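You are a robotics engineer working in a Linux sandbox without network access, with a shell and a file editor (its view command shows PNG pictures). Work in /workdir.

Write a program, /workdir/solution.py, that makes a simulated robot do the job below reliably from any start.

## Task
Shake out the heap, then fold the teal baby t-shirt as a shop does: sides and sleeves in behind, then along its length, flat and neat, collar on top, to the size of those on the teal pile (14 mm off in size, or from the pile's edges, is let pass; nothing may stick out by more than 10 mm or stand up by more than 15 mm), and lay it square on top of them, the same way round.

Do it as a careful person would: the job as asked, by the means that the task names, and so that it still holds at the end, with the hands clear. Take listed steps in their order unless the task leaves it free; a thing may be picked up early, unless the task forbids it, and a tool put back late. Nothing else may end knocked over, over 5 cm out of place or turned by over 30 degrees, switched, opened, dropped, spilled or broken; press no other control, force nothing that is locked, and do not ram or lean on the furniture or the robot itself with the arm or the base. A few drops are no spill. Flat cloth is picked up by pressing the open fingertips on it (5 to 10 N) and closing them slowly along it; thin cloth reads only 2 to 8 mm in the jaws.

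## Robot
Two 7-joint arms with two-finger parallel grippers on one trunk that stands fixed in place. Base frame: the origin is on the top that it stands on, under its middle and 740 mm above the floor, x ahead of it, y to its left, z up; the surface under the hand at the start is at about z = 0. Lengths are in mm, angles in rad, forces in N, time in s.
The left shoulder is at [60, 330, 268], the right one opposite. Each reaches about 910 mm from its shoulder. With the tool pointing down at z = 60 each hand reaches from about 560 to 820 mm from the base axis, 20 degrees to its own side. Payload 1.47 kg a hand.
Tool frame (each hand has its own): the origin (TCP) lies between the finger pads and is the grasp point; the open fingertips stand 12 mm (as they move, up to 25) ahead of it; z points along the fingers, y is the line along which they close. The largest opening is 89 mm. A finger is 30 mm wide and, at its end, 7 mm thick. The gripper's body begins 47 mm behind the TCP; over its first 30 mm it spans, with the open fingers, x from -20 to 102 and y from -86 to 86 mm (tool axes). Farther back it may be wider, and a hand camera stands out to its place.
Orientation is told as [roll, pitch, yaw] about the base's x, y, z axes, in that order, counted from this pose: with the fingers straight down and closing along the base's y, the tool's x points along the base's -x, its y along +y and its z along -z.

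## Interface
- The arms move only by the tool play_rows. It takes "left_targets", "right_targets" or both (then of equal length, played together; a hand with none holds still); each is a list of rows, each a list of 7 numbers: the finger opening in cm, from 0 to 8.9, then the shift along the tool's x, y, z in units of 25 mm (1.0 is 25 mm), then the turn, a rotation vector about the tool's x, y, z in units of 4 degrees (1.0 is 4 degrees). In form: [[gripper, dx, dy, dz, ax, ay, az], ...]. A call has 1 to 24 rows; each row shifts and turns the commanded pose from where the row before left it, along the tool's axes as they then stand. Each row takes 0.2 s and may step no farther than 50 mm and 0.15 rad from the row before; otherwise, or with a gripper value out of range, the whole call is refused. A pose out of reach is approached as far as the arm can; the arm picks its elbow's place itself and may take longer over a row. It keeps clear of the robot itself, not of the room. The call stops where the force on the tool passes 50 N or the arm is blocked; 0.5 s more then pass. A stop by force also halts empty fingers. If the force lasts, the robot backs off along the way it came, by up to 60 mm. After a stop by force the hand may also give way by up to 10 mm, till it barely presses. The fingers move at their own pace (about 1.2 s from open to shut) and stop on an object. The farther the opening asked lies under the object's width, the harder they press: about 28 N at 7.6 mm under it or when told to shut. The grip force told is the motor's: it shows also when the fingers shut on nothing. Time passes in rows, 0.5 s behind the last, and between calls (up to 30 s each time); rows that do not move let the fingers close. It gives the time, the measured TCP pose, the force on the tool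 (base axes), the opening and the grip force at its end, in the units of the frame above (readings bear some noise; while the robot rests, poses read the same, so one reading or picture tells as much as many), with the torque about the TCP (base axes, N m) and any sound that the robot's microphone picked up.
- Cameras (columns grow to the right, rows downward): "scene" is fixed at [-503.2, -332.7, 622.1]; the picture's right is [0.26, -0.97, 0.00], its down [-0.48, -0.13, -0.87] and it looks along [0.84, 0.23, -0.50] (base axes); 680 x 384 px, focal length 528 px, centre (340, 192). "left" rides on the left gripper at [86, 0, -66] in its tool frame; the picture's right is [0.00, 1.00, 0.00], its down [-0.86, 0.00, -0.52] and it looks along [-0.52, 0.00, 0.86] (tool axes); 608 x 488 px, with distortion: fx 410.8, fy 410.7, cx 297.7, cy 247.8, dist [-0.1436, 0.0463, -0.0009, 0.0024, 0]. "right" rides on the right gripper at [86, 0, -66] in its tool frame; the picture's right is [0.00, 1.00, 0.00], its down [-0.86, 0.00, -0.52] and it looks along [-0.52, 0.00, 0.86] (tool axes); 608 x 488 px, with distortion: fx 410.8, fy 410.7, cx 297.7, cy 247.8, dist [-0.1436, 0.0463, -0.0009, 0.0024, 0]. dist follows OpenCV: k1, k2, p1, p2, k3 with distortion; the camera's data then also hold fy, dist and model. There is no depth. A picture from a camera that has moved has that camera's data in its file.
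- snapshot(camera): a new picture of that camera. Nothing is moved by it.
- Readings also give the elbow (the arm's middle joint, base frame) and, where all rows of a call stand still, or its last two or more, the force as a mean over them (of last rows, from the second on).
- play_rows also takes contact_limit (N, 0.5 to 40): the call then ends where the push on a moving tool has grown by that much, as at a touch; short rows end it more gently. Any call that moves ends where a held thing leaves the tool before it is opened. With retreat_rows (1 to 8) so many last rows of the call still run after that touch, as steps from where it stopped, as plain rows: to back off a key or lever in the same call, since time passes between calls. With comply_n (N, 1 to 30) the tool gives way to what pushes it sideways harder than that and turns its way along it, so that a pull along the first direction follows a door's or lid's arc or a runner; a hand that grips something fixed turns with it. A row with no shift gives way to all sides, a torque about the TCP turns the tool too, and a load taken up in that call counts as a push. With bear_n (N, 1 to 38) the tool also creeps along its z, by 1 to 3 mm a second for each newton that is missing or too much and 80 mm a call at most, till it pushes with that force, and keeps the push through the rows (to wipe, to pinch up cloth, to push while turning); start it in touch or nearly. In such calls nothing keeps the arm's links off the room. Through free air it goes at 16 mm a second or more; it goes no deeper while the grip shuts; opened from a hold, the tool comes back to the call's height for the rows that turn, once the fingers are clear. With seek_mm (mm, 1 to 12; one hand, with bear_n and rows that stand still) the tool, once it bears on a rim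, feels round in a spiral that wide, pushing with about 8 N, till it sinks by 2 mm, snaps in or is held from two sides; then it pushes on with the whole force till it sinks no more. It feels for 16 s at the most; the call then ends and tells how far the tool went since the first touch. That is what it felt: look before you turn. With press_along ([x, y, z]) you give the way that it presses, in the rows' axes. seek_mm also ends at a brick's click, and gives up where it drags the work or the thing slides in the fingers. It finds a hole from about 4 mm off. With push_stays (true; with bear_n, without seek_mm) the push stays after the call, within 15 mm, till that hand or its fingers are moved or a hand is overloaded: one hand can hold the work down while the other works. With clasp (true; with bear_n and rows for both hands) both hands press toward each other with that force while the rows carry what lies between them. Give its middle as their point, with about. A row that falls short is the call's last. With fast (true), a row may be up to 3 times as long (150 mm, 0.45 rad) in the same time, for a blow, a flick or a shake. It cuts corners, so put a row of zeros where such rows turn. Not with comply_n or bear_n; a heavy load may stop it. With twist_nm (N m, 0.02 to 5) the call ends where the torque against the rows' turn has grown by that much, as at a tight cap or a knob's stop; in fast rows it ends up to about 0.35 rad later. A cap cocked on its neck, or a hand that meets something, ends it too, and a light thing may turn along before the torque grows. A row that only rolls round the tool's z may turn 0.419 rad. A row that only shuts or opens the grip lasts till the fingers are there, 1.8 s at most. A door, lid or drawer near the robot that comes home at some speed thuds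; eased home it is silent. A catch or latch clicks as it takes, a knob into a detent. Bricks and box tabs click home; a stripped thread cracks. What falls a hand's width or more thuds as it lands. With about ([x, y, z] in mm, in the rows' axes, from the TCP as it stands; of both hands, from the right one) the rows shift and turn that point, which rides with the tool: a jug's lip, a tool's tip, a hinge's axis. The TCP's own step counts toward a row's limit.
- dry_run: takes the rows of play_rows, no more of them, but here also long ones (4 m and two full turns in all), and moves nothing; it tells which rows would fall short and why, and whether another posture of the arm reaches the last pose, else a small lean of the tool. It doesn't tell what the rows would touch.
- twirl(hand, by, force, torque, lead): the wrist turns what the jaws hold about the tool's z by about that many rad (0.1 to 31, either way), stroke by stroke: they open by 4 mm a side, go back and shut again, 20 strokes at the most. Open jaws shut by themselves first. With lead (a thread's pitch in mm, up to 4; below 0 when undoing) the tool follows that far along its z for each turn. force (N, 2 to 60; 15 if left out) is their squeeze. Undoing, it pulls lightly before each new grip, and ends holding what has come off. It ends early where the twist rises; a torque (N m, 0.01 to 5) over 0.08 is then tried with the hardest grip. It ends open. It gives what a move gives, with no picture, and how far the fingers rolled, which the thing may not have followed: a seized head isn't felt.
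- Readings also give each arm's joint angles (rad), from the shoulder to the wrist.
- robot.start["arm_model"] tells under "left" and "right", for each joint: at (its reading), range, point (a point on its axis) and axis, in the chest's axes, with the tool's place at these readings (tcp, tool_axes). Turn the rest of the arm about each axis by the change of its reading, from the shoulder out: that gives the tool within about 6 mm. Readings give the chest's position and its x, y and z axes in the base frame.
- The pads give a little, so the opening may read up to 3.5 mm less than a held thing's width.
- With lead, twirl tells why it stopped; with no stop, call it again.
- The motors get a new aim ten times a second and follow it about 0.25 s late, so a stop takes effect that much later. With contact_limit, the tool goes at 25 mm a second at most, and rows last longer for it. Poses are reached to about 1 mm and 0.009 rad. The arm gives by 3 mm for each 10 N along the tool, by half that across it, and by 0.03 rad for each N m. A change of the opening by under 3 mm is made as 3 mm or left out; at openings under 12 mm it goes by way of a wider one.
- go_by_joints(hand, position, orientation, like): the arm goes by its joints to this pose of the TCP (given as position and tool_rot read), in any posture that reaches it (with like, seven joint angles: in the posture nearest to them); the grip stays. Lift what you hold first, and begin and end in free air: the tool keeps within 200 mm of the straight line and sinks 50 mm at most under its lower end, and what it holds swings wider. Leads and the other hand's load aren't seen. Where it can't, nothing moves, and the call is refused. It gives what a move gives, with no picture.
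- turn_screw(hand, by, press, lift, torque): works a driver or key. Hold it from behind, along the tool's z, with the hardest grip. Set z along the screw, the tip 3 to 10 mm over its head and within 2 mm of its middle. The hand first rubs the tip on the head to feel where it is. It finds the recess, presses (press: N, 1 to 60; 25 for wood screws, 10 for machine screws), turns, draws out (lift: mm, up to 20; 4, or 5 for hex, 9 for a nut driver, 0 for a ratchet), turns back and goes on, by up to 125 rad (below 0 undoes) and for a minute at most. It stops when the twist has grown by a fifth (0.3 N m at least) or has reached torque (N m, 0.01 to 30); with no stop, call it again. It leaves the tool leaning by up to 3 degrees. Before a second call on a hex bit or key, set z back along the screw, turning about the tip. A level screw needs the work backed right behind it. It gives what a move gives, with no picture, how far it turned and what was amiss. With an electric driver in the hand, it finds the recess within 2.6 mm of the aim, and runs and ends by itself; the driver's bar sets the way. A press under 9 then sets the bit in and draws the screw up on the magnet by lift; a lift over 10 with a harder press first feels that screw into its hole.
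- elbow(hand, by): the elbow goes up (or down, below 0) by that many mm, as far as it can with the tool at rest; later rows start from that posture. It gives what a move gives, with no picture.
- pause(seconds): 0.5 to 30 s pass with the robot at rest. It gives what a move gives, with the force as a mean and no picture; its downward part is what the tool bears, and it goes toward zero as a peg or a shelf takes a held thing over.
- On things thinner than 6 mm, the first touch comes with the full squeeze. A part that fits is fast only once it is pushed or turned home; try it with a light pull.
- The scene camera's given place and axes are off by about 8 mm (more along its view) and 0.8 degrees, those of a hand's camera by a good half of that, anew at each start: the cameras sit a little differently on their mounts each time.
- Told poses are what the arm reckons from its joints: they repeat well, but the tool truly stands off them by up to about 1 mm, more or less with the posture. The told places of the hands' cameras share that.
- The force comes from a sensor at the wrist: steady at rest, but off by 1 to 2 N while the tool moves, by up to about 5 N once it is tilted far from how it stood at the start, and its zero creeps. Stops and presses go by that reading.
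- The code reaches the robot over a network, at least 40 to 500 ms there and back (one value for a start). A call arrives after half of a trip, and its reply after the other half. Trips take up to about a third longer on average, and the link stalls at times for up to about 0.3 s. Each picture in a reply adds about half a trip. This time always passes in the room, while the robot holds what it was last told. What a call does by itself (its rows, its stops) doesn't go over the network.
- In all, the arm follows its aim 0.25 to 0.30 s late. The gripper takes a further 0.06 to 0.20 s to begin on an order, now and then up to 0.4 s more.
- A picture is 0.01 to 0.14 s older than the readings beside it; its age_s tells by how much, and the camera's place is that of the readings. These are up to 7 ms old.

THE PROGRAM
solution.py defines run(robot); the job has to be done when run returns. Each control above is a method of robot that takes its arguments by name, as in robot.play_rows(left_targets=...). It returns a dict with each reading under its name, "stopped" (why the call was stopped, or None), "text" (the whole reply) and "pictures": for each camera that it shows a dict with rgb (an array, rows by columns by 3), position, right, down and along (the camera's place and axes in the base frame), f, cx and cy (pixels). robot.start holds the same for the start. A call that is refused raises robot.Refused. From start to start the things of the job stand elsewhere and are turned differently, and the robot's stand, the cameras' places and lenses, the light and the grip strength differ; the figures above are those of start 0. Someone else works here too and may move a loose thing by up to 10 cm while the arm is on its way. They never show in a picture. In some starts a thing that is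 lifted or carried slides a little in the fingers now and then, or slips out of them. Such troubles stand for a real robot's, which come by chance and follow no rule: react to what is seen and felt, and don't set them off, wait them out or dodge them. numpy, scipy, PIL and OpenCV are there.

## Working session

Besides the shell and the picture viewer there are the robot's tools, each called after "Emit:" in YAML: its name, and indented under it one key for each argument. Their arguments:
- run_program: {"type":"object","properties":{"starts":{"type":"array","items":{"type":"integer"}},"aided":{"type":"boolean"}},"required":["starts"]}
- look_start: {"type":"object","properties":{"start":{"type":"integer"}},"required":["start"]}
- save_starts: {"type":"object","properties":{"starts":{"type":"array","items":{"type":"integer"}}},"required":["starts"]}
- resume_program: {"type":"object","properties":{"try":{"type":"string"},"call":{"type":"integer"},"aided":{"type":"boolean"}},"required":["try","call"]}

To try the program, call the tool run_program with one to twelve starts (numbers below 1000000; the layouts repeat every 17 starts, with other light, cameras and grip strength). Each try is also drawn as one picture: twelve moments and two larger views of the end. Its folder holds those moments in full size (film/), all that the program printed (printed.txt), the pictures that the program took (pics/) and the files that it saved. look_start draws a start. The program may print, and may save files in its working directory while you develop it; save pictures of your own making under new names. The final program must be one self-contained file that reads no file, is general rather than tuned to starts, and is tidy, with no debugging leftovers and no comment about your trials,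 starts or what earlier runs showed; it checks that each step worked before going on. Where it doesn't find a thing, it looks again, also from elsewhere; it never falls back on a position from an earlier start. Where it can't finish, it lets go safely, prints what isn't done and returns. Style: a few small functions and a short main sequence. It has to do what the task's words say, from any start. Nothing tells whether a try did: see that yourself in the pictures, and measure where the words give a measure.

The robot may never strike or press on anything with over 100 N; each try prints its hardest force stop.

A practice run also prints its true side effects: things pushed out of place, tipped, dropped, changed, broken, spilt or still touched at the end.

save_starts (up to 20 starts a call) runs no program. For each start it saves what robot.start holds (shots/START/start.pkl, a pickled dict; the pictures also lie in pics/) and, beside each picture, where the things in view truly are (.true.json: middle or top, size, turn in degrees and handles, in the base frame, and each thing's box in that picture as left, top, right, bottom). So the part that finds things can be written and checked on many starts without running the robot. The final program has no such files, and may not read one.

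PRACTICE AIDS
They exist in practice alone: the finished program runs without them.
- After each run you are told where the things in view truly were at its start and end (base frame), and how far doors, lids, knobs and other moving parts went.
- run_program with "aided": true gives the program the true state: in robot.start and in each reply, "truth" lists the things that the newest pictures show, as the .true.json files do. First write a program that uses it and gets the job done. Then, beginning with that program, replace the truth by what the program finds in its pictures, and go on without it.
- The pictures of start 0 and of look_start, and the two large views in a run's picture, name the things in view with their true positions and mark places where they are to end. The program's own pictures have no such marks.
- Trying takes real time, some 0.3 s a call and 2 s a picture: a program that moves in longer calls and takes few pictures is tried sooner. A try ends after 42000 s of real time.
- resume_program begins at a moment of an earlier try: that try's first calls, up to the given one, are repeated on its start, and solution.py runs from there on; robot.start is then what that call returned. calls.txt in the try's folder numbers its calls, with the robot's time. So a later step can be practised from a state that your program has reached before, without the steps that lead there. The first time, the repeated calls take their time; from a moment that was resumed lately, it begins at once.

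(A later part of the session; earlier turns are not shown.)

```bash
cd /workdir; ls dev; wc -l dev/p*.py dev/m14.py dev/dbg.py
```

```text
build.sh
collar.py
crop.py
data.py
dbg.py
drag.py
e1.py
e10.py
e11.py
e12.py
e2.py
e3.py
e4.py
e5.py
e6.py
e7.py
e8.py
e9.py
ed.py
lib0.py
m1.py
m10.py
m11.py
m12.py
m13.py
m14.py
m2.py
m3.py
m4.py
m5.py
m6.py
m7.py
m8.py
m9.py
mk.sh
mock.py
names.py
old
p1_motion.py
p2_vision.py
p3_cell.py
p4_unfold.py
p5_fold.py
p6_stack.py
pair.py
redo.py
seq.sh
sheet.py
sheet.sh
showpk.py
smoke.sh
sum.sh
t_arm.py
t_body.py
t_cal.py
t_col.py
t_cuff.py
t_cuff2.py
t_flap.py
t_flat.py
t_flop.py
t_h.py
t_half.py
t_heap.py
t_heap2.py
t_hem.py
t_hem0.py
t_hem2.py
t_land.py
t_neck.py
t_odd.py
t_odd2.py
t_odd3.py
t_p4.py
t_pile.py
t_plan.py
t_pol.py
t_print.py
t_rel.py
t_rel2.py
t_room.py
t_seq.py
t_sh.py
t_skim.py
t_survey.py
t_sv.py
t_tpl.py
t_tpl2.py
t_yel.py
tile.py
x0.py
x1.py
x2.py
x3.py
x4.py
  238 dev/p1_motion.py
  311 dev/p2_vision.py
  215 dev/p3_cell.py
  137 dev/p4_unfold.py
  166 dev/p5_fold.py
  113 dev/p6_stack.py
   26 dev/pair.py
   33 dev/m14.py
  131 dev/dbg.py
 1370 total
```

```bash
cd /workdir; cat dev/p1_motion.py
```

```text
from itertools import permutations, product

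import cv2
import numpy as np
from scipy.ndimage import distance_transform_edt, gaussian_filter1d, map_coordinates, maximum_filter1d
from scipy.optimize import least_squares
from scipy.spatial.transform import Rotation

# Lengths are in mm and angles in degrees. A hand's pose is [x, y, z, yaw, lean x, lean y, opening]: the point
# between its fingertips, the heading that its camera looks toward, and the way that its wrist leans.
HANDS = ("left", "right")
SIDE = {"left": 1, "right": -1}
BASE = {"left": np.array([60.0, 330.0]), "right": np.array([60.0, -330.0])}
CAMERA = np.array([86.0, 0.0, -66.0])
OPEN = 89.0
PARKS = {hand: np.array([260, 460 * SIDE[hand], 328, 180, 0, 0, OPEN]) for hand in HANDS}
# Spheres (x, y, z, radius) that cover a hand, in its tool frame; the last two move out with the fingers.
HAND_SHAPE = np.array([[0, 0, 0, 20], [0, 0, -75, 55], [88, 0, -68, 28], [-15, 0, -125, 48], [0, 0, -180, 45],
                       [0, 20, -62, 24], [0, -20, -62, 24]])
# The robot's mast and arm bases as upright cylinders (x, y, radius, height).
POSTS = np.array([[0, 0, 25, 600], [0, 0, 50, 70], [48, 0, 32, 105], [60, 330, 60, 330], [60, -330, 60, 330]])

# The flat shirt's outline as (distance from the hem, distance from the middle line).
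HALF_PATTERN = np.array([[0, 126], [188, 129], [182, 168], [245, 205], [298, 114], [320, 65], [336, 45]])
PATTERN = np.vstack([HALF_PATTERN, [[324, 0]], HALF_PATTERN[::-1] * [1, -1]]).astype(float)
HEM, LENGTH, PRINT_TO_COLLAR = 252.0, 336.0, 139.0
# The dark lines on one half of the collar as (distance from the neck, distance from the middle line).
COLLAR_SEAMS = ([[39, 37], [22, 50], [2, 56], [34, 112]], [[15, 0], [11, 36], [-1, 40]])


class Setback(Exception):
    """A step did not work as planned."""


# ---------------------------------------------------------------- geometry

def norm(v):
    return np.linalg.norm(v, axis=-1)


def unit(v):
    return np.asarray(v, float) / max(norm(v), 1e-9)


def heading(v):
    return np.degrees(np.arctan2(v[1], v[0]))


def direction(angle):
    return np.array([np.cos(np.radians(angle)), np.sin(np.radians(angle))])


def across(v):
    return np.array([-v[1], v[0]])


def wrap(angle, period=360):
    return (angle + period / 2) % period - period / 2


def pose(at, z, yaw, opening=0.0, lean=(0, 0)):
    return np.array([at[0], at[1], z, yaw, *lean, opening], float)


def moved(p, by=(0, 0), dz=0.0, opening=None):
    return np.r_[p[:3] + [*by, dz], p[3:6], p[6] if opening is None else opening]


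def turning(*angles):
    return cv2.Rodrigues(np.radians(angles))[0]


def attitude(p):
    return turning(-p[5], p[4], 0) @ turning(0, 0, p[3])


def tool_axes(p):
    return attitude(p) * [-1, 1, -1]


def on_tool(p, points=(0, 0, 0)):
    """Where points of the tool frame are at a pose. The fingertips stand farther ahead as they close."""
    tips = np.sqrt(52.3 ** 2 - (p[6] / 2 - 10) ** 2) - 26.9
    return p[:3] + np.subtract(points, [0, 0, tips]) @ tool_axes(p).T


def spheres(p):
    return on_tool(p, HAND_SHAPE[:, :3] * [1, 1 + p[6] / 40, 1])


def easy_yaw(hand, at):
    """The yaw at which the wrist is in the middle of its range."""
    return 180 + heading(np.asarray(at)[:2] - BASE[hand])


def wrist_yaw(hand, at, yaw):
    return easy_yaw(hand, at) + wrap(yaw - easy_yaw(hand, at))


def view_pose(at, height, yaw, tilt=20.0):
    """The pose that puts the hand's camera at this height over a point."""
    p = pose(at, height, yaw, OPEN, tilt * direction(yaw))
    p[:3] += p[:3] - on_tool(p, CAMERA)
    return p


def arc(hand, start, goal, count):
    """Poses on the way from one to another that bends round the arm's base."""
    ends = np.array([start[:2], goal[:2]]) - BASE[hand]
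    way = np.linspace(start, goal, count + 1)
    way[:, :2] = BASE[hand] + (np.linspace(*norm(ends), count + 1) * direction(np.linspace(*heading(ends.T), count + 1))).T
    return way[1:]


def arm_joints(hand, p):
    """Where the shoulder, the elbow and the wrist are at a pose."""
    shoulder = np.array([*BASE[hand], 268])
    way = on_tool(p, [0, 0, -247]) - shoulder
    outward = unit(way * [1, 1, 0])
    way -= 76 * outward
    rise = np.arctan2(way[2], way @ outward) + np.arccos(np.clip((298 ** 2 + way @ way - 351 ** 2) / (596 * norm(way)), -1, 1))
    return shoulder, shoulder + 298 * (np.cos(rise) * outward + [0, 0, np.sin(rise)]), shoulder + way


def reach_margin(hand, p):
    """By how many mm, or degrees of the wrist, a pose lies inside the arm's range."""
    shoulder, elbow, wrist = arm_joints(hand, p)
    span = norm(wrist - shoulder)
    mast = min(norm(np.linspace(BASE[hand], p[:2], 25)).min() - 75, norm(elbow[:2]) - 85)
    other = (norm(spheres(p)[:, :2] - BASE[hand] * [1, -1]) - HAND_SHAPE[:, 3]).min() - 150
    return min(span - 135, 640 - span, mast, other, 2 * (171 - abs(p[3] - easy_yaw(hand, p))))


def within_reach(hand, p):
    """The pose, leaned with its fingertips level if it lies too near the arm's base."""
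    if reach_margin(hand, p) > 8:
        return p
    leaned = [p + [0, 0, 0.17 * abs(tilt), 0, *(tilt * direction(p[3])), 0] for tilt in (0, 4, -4, 8, -8)]
    return max(leaned, key=lambda q: min(reach_margin(hand, q), 8))


def post_margin(p, posts=POSTS):
    centres = spheres(p)[:, None]
    beside = norm(centres[..., :2] - posts[:, :2]) - posts[:, 2]
    above = np.maximum(centres[..., 2] - posts[:, 3], 0)
    return (np.hypot(np.maximum(beside, 0), above) - HAND_SHAPE[:, 3:]).min()


def arm_margin(p, hand, other):
    """The gap between a hand and the upper arm and forearm of the other hand."""
    shoulder, elbow, wrist = arm_joints(hand, other)
    links = np.vstack([np.linspace(shoulder, elbow, 8), np.linspace(elbow, wrist, 10)])
    return (norm(spheres(p)[:, None] - links) - HAND_SHAPE[:, 3:] - np.repeat([130, 85], [8, 10])).min()


def pair_margin(left, right):
    """The gap between the two hands, between each and the other arm, or between the two arms seen from above."""
    hands = norm(spheres(left)[:, None] - spheres(right)) - HAND_SHAPE[:, 3] - HAND_SHAPE[:, 3:]
    arms = [np.linspace(BASE[hand], p[:2], 25) for hand, p in zip(HANDS, (left, right))]
    return min(hands.min(), norm(arms[0][:, None] - arms[1]).min() - 90, arm_margin(left, "right", right), arm_margin(right, "left", left))


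# ---------------------------------------------------------------- motion

class Arms:
    """Moves both hands through waypoints and keeps track of their commanded poses."""

    def __init__(self, robot):
        self.robot, self.reading, self.at = robot, robot.start, {}
        for hand in HANDS:
            where, opening = self.reading[hand + "_position"], self.opening(hand)
            self.at[hand] = pose(where, 0, easy_yaw(hand, where), opening * (opening > 15))
            self.sync(hand)

    def opening(self, hand):
        return self.reading[hand + "_gripper_width"]

    def sync(self, hand):
        """Take the measured pose as the commanded one."""
        at, turn = self.at[hand], Rotation.from_euler("xyz", self.reading[hand + "_tool_rot"]).as_matrix()
        at[4:6] = unit(turn[:2, 2]) * np.degrees(np.arcsin(norm(turn[:2, 2])))
        at[3] += heading(attitude(at).T @ turn[:, 0])
        at[:3] += self.reading[hand + "_position"] - on_tool(at)

    def rows(self, hand, poses):
        rows = []
        for p in poses:
            axes = tool_axes(self.at[hand])
            shift = (on_tool(p) - on_tool(self.at[hand])) @ axes / 25
            turn = Rotation.from_matrix(axes.T @ tool_axes(p)).as_rotvec(degrees=True) / 4
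            rows.append([float(v) for v in (np.clip(p[6] / 10, 0, 8.9), *shift, *turn)])
            self.at[hand] = p.copy()
        return rows

    def move(self, paths, step=45.0, **options):
        """Play the hands' waypoints together, in rows of at most `step` mm."""
        paths = {h: [self.at[h], *np.atleast_2d(np.array(p, float))] for h, p in paths.items()}
        count = max(len(p) for p in paths.values())
        paths = {h: np.array(p + [p[-1]] * (count - len(p))) for h, p in paths.items()}
        turn = 20.0 if step > 49 else 7.0
        times = []
        for i in range(count - 1):
            shift = max(norm(on_tool(p[i + 1]) - on_tool(p[i])) for p in paths.values())
            angle = max(norm(p[i + 1, 3:6] - p[i, 3:6]) for p in paths.values())
            n = max(1, int(np.ceil(max(shift / step, angle / turn))))
            times += list(i + np.arange(1, n + 1) / n)
        if step > 49:
            options["fast"] = True
        for first in range(0, len(times), 24):
            rows = {h + "_targets": self.rows(h, np.array([np.interp(times[first:first + 24], range(count), c)
                                                           for c in p.T]).T) for h, p in paths.items()}
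            self.reading = self.robot.play_rows(**rows, **options)
            if not self.arrived(paths, "contact_limit" in options):
                break

    def arrived(self, hands, may_touch):
        stopped = self.reading["stopped"]
        for hand in hands:
            miss = norm(self.reading[hand + "_position"] - on_tool(self.at[hand]))
            if stopped or miss > 4 + 0.4 * norm(self.reading[hand + "_ft_force"]):
                self.sync(hand)
                if not stopped and miss > 15:
                    stopped = f"the {hand} hand fell short by {miss:.0f} mm"
        if stopped and not (may_touch and "as was asked" in stopped):
            raise Setback(stopped)
        return not stopped

    def swing(self, hand, goal):
        """Go by the joints, so that the elbow ends above the line from the arm's base to its hand."""
        goal, easy = moved(goal, opening=self.at[hand][6]), easy_yaw(hand, goal)
        like = np.radians([SIDE[hand] * (180 - easy), 0, 0, 115, 0, 80, SIDE[hand] * (goal[3] - easy)])
        try:
            self.reading = self.robot.go_by_joints(hand=hand, position=on_tool(goal).tolist(), like=like.tolist(),
                                                   orientation=Rotation.from_matrix(attitude(goal)).as_euler("xyz").tolist())
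        except self.robot.Refused:
            return self.move({hand: arc(hand, self.at[hand], goal, 12)})
        self.at[hand] = goal
        self.arrived([hand], False)
```

```bash
cd /workdir; cat dev/p6_stack.py; cat dev/m14.py; cat dev/dbg.py
```

```text
# ---------------------------------------------------------------- stacking

def find_pile(cell):
    """The axes and the size of the pile's top shirt."""
    if cell.pile_top is None:
        cell.pile_at = cell.find(cell.pile_at, 30, 380).centre
        cell.pile_top = np.percentile(cell.relief(cell.pile_at, 20).within(Frame(cell.pile_at, [1, 0]), 120)[:, 2], 90)
    cloth = cell.find(cell.pile_at, cell.pile_top - 20, 330)
    cell.pile_at = cloth.centre
    return box(cloth, print_direction(cloth))


def leading_side(cell, pile):
    """The side of the pile that faces away from the work spot."""
    return np.sign(pile.side @ (pile.origin - cell.spot))


def drag_plan(cell, packet, width, pile, top):
    """Take the packet by one side, draw it round the arm's base and up onto the pile. Its other side never
    leaves the ground, which keeps the folds shut."""
    side, held = leading_side(cell, pile), width / 2 - 34
    base = min(BASE.values(), key=lambda at: norm(pile.origin - at))
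    track = nip(packet.place([0, side * held]), -side * packet.side, 44, 14)
    yaw, turn, way = track[0][3], wrap(heading(pile.along) - heading(packet.along)), side * pile.side
    ramp = [(-116, 87, 12), (-71, 90, 14), (-41, 90, 20), (-10, 59, 28), (V["over"], 14, V["end_lean"])]
    lag = np.interp(heading(pile.along), (0, 25), (2.5, 0))
    ramp = [pose(pile.origin + (held + along) * way, top + z, yaw + turn - lag, 0, lean * way) for along, z, lean in ramp]
    start = packet.place([0, side * (held + 20)])
    asides = np.outer(np.arange(-72, 73, 4), across(unit(ramp[0][:2] - start)))
    for share in np.linspace(0, 0.875, 8):
        options = start + share * (ramp[0][:2] - start) + asides * (share > 0)
        turned = turn * np.clip(2 * share - 0.8, 0, 1)
        lean = 12 * side * direction(heading(packet.side) + turned)
        gap = np.minimum(norm(options - base) - 174, norm(options + 4.7 * lean - base) - 178)
        room = np.minimum(sample(cell.room, options - cell.map_origin), 105) + 3 * np.minimum(gap, 0)
        height = np.interp(share, (0, 0.45), (35, V["cruise"]))
        track.append(pose(options[np.argmax(room - 0.2 * norm(asides))], height, yaw + turned, 0, lean))
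    return cell.assign([track + ramp])


def lay_on_pile(cell, packet, width, pile, top):
    plan = drag_plan(cell, packet, width, pile, top)
    if not plan:
        raise Setback("the pile is out of reach")
    cell.pinch(plan, 5.5)
    truth_now(cell, "drag0")
    cell.carry(plan, last=-4, step=25)
    truth_now(cell, "drag1")
    cell.carry(plan, first=-4, step=22)
    truth_now(cell, "drag2")
    way = leading_side(cell, pile) * pile.side
    cell.move({hand: [moved(cell.at[hand], out * way, dz, 26) for out, dz in ((0, 0), (6, 0), (26, 2), (46, 8), (60, 100))] for hand in plan})


def lies_square(cell, face, pile, size):
    """Whether the shirt on the pile has kept its shape, and its face and its outline are where the pile's are."""
    cloth = cell.find(pile.origin, cell.pile_top + 15, 380)
    now, likeness = recognise(face, TopView(cloth.view.picture, pile.origin, cell.pile_top + 22), pile)
    local, turn = pile.local(cloth.outline), wrap(heading(now.along) - heading(pile.along))
    beyond = np.r_[local.max(0), -local.min(0)] - np.tile(size / 2, 2)
    log("ON PILE", pile.local(now.origin).round(), round(turn), round(likeness, 2), "beyond", beyond.round())
    judge(cell, cloth)
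    return likeness > 0.55 and beyond.max() < 11.5 and np.abs(pile.local(now.origin)).max() < 12 and abs(turn) < 5.5


def pat_flat(cell, pile, size):
    """Press down what stands up on the shirt. Gives by how much its highest point then stands over the rest."""
    for attempt in range(7):
        relief = cell.relief(pile.origin, cell.pile_top)
        points = relief.within(pile, size - 12) - [0, 0, cell.pile_top]
        peak = points[points[:, 2] >= np.percentile(points[:, 2], 99)]
        *at, height = peak[norm(peak[:, :2] - np.median(peak[:, :2], axis=0)).argmin()]
        excess = height - min(np.median(points[:, 2]), 22)
        log("RELIEF", np.percentile(points[:, 2], [10, 50, 90, 99.5]).round(), pile.local(at).round(), "true", TRUTH.get("top_z", 0) - 40)
        draw_relief(relief, cell.pile_top)
        if attempt == 6 or excess < 8:
            return excess
        out = at - min(BASE.values(), key=lambda base: norm(at - base))
        pat = pose(at, cell.pile_top + 45, heading(pile.along), 20, np.clip((215 - norm(out)) / 4, 0, 22) * unit(out))
        for hand, track in (cell.assign([[pat]], need=3) or {}).items():
            cell.press(hand, track[0], 10)
            cell.move({hand: moved(cell.at[hand], dz=90)})


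def undo_folds(cell):
    """Hang the shirt from the middle of its top layer, on the pile or on the table, and lay it out."""
    at, floor = cell.shirt_at, 0
    if norm(at - cell.pile_at) < 130:
        points = cell.relief(cell.pile_at, cell.pile_top).within(Frame(cell.pile_at, [1, 0]), 150)
        raised = points[points[:, 2] > cell.pile_top + 8, :2]
        at, floor = (raised.mean(0), cell.pile_top) if len(raised) > 1000 else (at, 0)
    if not floor:
        cloth = cell.find_shirt(z=10)
        at = cloth.view.origin + np.unravel_index(depth_map(cloth.mask).argmin(), cloth.mask.shape)[::-1]
    plan = one_hand_plan(cell, grip(at, 90, 44, np.array([8, 0]), floor + 4))
    if not plan:
        raise Setback("there is no room to lift the shirt")
    lift_and_lay(cell, plan)


def stack(cell):
    """Bring the folded shirt onto the pile, and check that it lies square and flat there."""
    pile, size = find_pile(cell)
    cloth, packet, packet_size = finished_packet(cell, size)
    face = patch(TopView(cloth.view.picture, packet.origin, 22), packet, (-65, 65), 65)
    lay_on_pile(cell, packet, packet_size[1], pile, cell.pile_top)
    lies_square(cell, face, pile, size)
    if pat_flat(cell, pile, size) > 14:
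        raise Setback("the shirt does not lie flat on the pile")
    if not lies_square(cell, face, pile, size):
        raise Setback("the shirt does not lie square on the pile")
V = dict(over=17, end_lean=35, land=97, cruise=115, taper=5, skim=(5.2, 1.5), until=1000, narrow=12)
class TimeUp(Exception): pass
def check_time(cell):
    if cell.reading["time_s"] > V["until"]: raise TimeUp
def one_round(cell, again):
    survey(cell)
    log("survey", cell.shirt_at, cell.pile_at, cell.spot)
    pickle.dump(dict(mount=cell.mount, table=cell.table, room=cell.room.astype(np.float16), spot=cell.spot, pile_at=cell.pile_at), open("cell.pkl", "wb"))
    if again:
        log("UNDO")
        undo_folds(cell)
    pile, size = find_pile(cell)
    log("pile", pile.origin.round(), round(heading(pile.along)), size.round(), cell.pile_top)
    cloth, frame = spread_face_down(cell)
    log("FLAT")
    if cell.reading["time_s"] > V["until"] - 200: raise TimeUp
    fold_in_half(cell, *fold_sides(cell, cloth, frame, size[1] - V["narrow"], leading_side(cell, pile)))
    stack(cell)
    log("DONE")
def run(robot):
    cell = Cell(robot)
    try:
        for again in range(4):
            try:
                one_round(cell, again and cell.pile_top is not None)
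                break
            except Setback as e:
                log("ROUND SETBACK", e)
                cell.let_go()
            check_time(cell)
    except TimeUp:
        pass
    print("t", cell.reading["time_s"], "real", round(time.time() - T0))

# ---- debugging wrappers (development only)
import time, pickle
LOG = open("log.txt", "w")
T0 = time.time()
def log(*a):
    print(*a, file=LOG, flush=True)
_move = Arms.move
LAST = [0, 0]
def _logged(self, paths, step=45.0, **o):
    try:
        _move(self, paths, step, **o)
    except Setback as e:
        log("  SETBACK", e, "|", self.reading["text"][:900].replace("\n", " "), self.reading["left_joint angles"], self.reading["right_joint angles"])
        raise
    finally:
        r = self.reading
        if r["time_s"] - LAST[0] > 8 and LAST[1] < 2:
            LAST[1] += 1
            log("  SLOW", r["text"].replace("\n", " ")[420:1300])
        LAST[0] = r["time_s"]
        log("  mv t=%.1f real=%.0f" % (r["time_s"], time.time() - T0), *["%s cmd%s got%s yaw%.0f w%.1f F%s" % (h[0], np.round(np.atleast_2d(paths[h])[-1]).astype(int).tolist(), np.round(r[h + "_position"]).astype(int).tolist(), np.degrees(r[h + "_tool_rot"][2]), r[h + "_gripper_width"], np.round(r[h + "_ft_force"]).astype(int).tolist()) for h in paths], r["stopped"] or "")
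Arms.move = _logged
COUNT = [0]
TRUTH = {}
_picture = Cell.picture
def _pic(self, hand):
    r = self.robot.snapshot(camera=hand)
    t = r.get("truth")
    for x in (t["things"] if isinstance(t, dict) else t or []):
        if x["name"].startswith("teal"):
            TRUTH.update(x)
            log("   truth", np.array(x["own_corners"]).astype(int).tolist(), [int(v) for v in x["neck"]], x["lies_open"], "top", x["top_z"], "corners", np.array(x["corners"]).astype(int).tolist())
    piles = [(np.array(x["centre"]).astype(int).tolist(), int(x["yaw"] + 90)) for x in (t["things"] if isinstance(t, dict) else t or []) if x["name"].startswith("folded")]
    if piles and piles != TRUTH.get("piles"):
        TRUTH["piles"] = piles
        log("   piles", sorted(piles, key=lambda p: -p[0][2]))
    return remounted(r["pictures"][hand], self.mount[hand])
Cell.picture = _pic
def _refusals(robot):
    go = robot.go_by_joints
    def wrapped(**k):
        try:
            return go(**k)
        except robot.Refused as e:
            log("  REFUSED", k["hand"], np.round(k["position"]), np.round(k["orientation"], 2), str(e)[:200])
            raise
    return wrapped
def draw(cloth, tag="", marks=(), lines=(), half=260):
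    v = cloth.view
    im = v.rgb[..., ::-1].copy()
    for l in lines:
        cv2.polylines(im, [np.round(np.array(l) - v.origin).astype(np.int32)], True, (255, 0, 255), 1)
    for m in marks:
        cv2.circle(im, tuple(int(c) for c in np.round(m - v.origin)), 4, (0, 0, 255), 1)
    c = np.round(cloth.centre - v.origin).astype(int)
    im = cv2.getRectSubPix(im, (2 * half, 2 * half), (float(c[0]), float(c[1])))
    COUNT[0] += 1
    cv2.imwrite("o%02d_%s.png" % (COUNT[0], tag), im.transpose(1, 0, 2)[::-1, ::-1])
def side_shot(cell, hand, tag):
    COUNT[0] += 1
    cv2.imwrite("o%02d_%s.png" % (COUNT[0], tag), cell.picture(hand)["rgb"][::-1, ::-1, ::-1])
SAVED = []
_find = Cell.find
def _found(self, near, z, height, *a):
    c = _find(self, near, z, height, *a)
    SAVED.append((c.view.picture, c.centre, z, dict(TRUTH)))
    pickle.dump(SAVED, open("finds.pkl", "wb"))
    f, mis = fit_body(c)
    log("find", COUNT[0] + 1, c.centre.round(), c.area, "whole" if c.whole else "CUT", "up" if c.face_up else "", "hem None misfit", round(mis, 1))
    draw(c, "t%.0f" % self.reading["time_s"], [c.outline[i] for i, _, _ in c.corners()], [f.place(PATTERN)] if mis < 12 else [])
    return c
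Cell.find = _found
_assign = Cell.assign
def _asg(self, *c, **k):
    p = _assign(self, *c, **k)
    log("  assign least %.0f" % self.least, p and {h: t[0, :4].round().tolist() for h, t in p.items()})
    return p
Cell.assign = _asg
STARTS = [[374.7, -462.1, 355.7], [433.7, -445.7, 295.3], [462.0, 34.8, 275.1], [413.5, -484.4, 287.4], [360.6, -529.4, 347.4], [367.0, -525.1, 308.3], [325.5, -423.1, 366.8], [390.4, -531.2, 339.7], [371.1, -453.5, 341.2], [383.0, -513.5, 352.3], [363.3, -536.4, 328.1], [394.2, -505.4, 332.9], [353.3, -486.7, 363.5], [356.9, -532.2, 320.0], [419.4, -484.4, 324.4], [379.1, -401.7, 312.0], [415.4, -470.9, 286.8]]
def oblique(cell, at, z):
    """side view from the right hand"""
    yaw = 90 if at[1] > -200 else 270
    p = np.array([min(max(at[0], 275), 280), at[1] + (-150 if yaw == 90 else 170)])
    cell.travel({"right": pose(p, z + 83 + 30 * (yaw == 270), wrist_yaw("right", p, yaw), OPEN, -15 * direction(yaw))})
    side_shot(cell, "right", "side")

def draw_relief(r, floor):
    col = cv2.applyColorMap(np.clip((r.height - floor) * 6, 0, 255).astype(np.uint8), cv2.COLORMAP_JET); col[~r.sure] = 0
    COUNT[0] += 1
    cv2.imwrite("o%02d_h.png" % COUNT[0], cv2.resize(col, (520, 520)).transpose(1, 0, 2)[::-1, ::-1])
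    SAVED.extend((p, r.origin + 130, floor, dict(TRUTH)) for p in r.pictures)
    pickle.dump(SAVED, open("finds.pkl", "wb"))
_swing = Arms.swing
def _swung(self, hand, goal):
    t = self.reading["time_s"]
    if not hasattr(self, "_wrapped"):
        self._wrapped = True
        try: self.robot.go_by_joints = _refusals(self.robot)
        except Exception as e: log("no wrap", e)
    try:
        _swing(self, hand, goal)
    finally:
        r = self.reading
        LAST[0] = r["time_s"]
        log("  mv swing %s %s dt%.1f J%s" % (hand, goal.round().astype(int).tolist(), r["time_s"] - t, np.round(r[hand + "_joint angles"], 1).tolist()), r["stopped"] or "")
Arms.swing = _swung
def truth_now(cell, tag, save=False):
    r = cell.robot.snapshot(camera="scene")
    t = r.get("truth")
    for x in (t["things"] if isinstance(t, dict) else t or []):
        if x["name"].startswith("teal"):
            log("T", tag, np.array(x["own_corners"]).astype(int).tolist(), [int(v) for v in x["neck"]], x["lies_open"], "top", x["top_z"])
    log("T   piles", sorted([(np.array(x["centre"]).astype(int).tolist(), int(x["yaw"] + 90)) for x in (t["things"] if isinstance(t, dict) else t or []) if x["name"].startswith("folded")], key=lambda p: -p[0][2]))
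    if save:
        cv2.imwrite("s_%s.png" % tag, r["pictures"]["scene"]["rgb"][..., ::-1])

def judge(cell, cloth):
    """true corners of the shirt in the frame of the pile's top shirt"""
    c, a = max(TRUTH.get("piles", [([200, -550, 30], 0)]), key=lambda p: p[0][2])
    f = Frame(c[:2], direction(a))
    if "corners" in TRUTH:
        log("JUDGE corners", f.local(np.array(TRUTH["corners"])[:, :2]).round().astype(int).tolist(), "own", f.local(np.array(TRUTH["own_corners"])[:, :2]).round().astype(int).tolist(),
            "neck", f.local(np.array(TRUTH["neck"][:2])).round(), "top", TRUTH["top_z"] - 40, "pile", c, a)
    im = TopView(cloth.view.picture, f.origin, 52, (200, 200))
    rgb = im.rgb[..., ::-1].copy()
    m = np.c_[-f.side * 0.5, -f.along * 0.5, f.place([130, 130]) - im.origin]
    rgb = cv2.warpAffine(rgb, m, (520, 520), flags=cv2.WARP_INVERSE_MAP | cv2.INTER_LINEAR)
    cv2.rectangle(rgb, (260 - 163, 260 - 178), (260 + 163, 260 + 178), (255, 0, 255), 1)
    COUNT[0] += 1
    cv2.imwrite("o%02d_judge.png" % COUNT[0], rgb)
```

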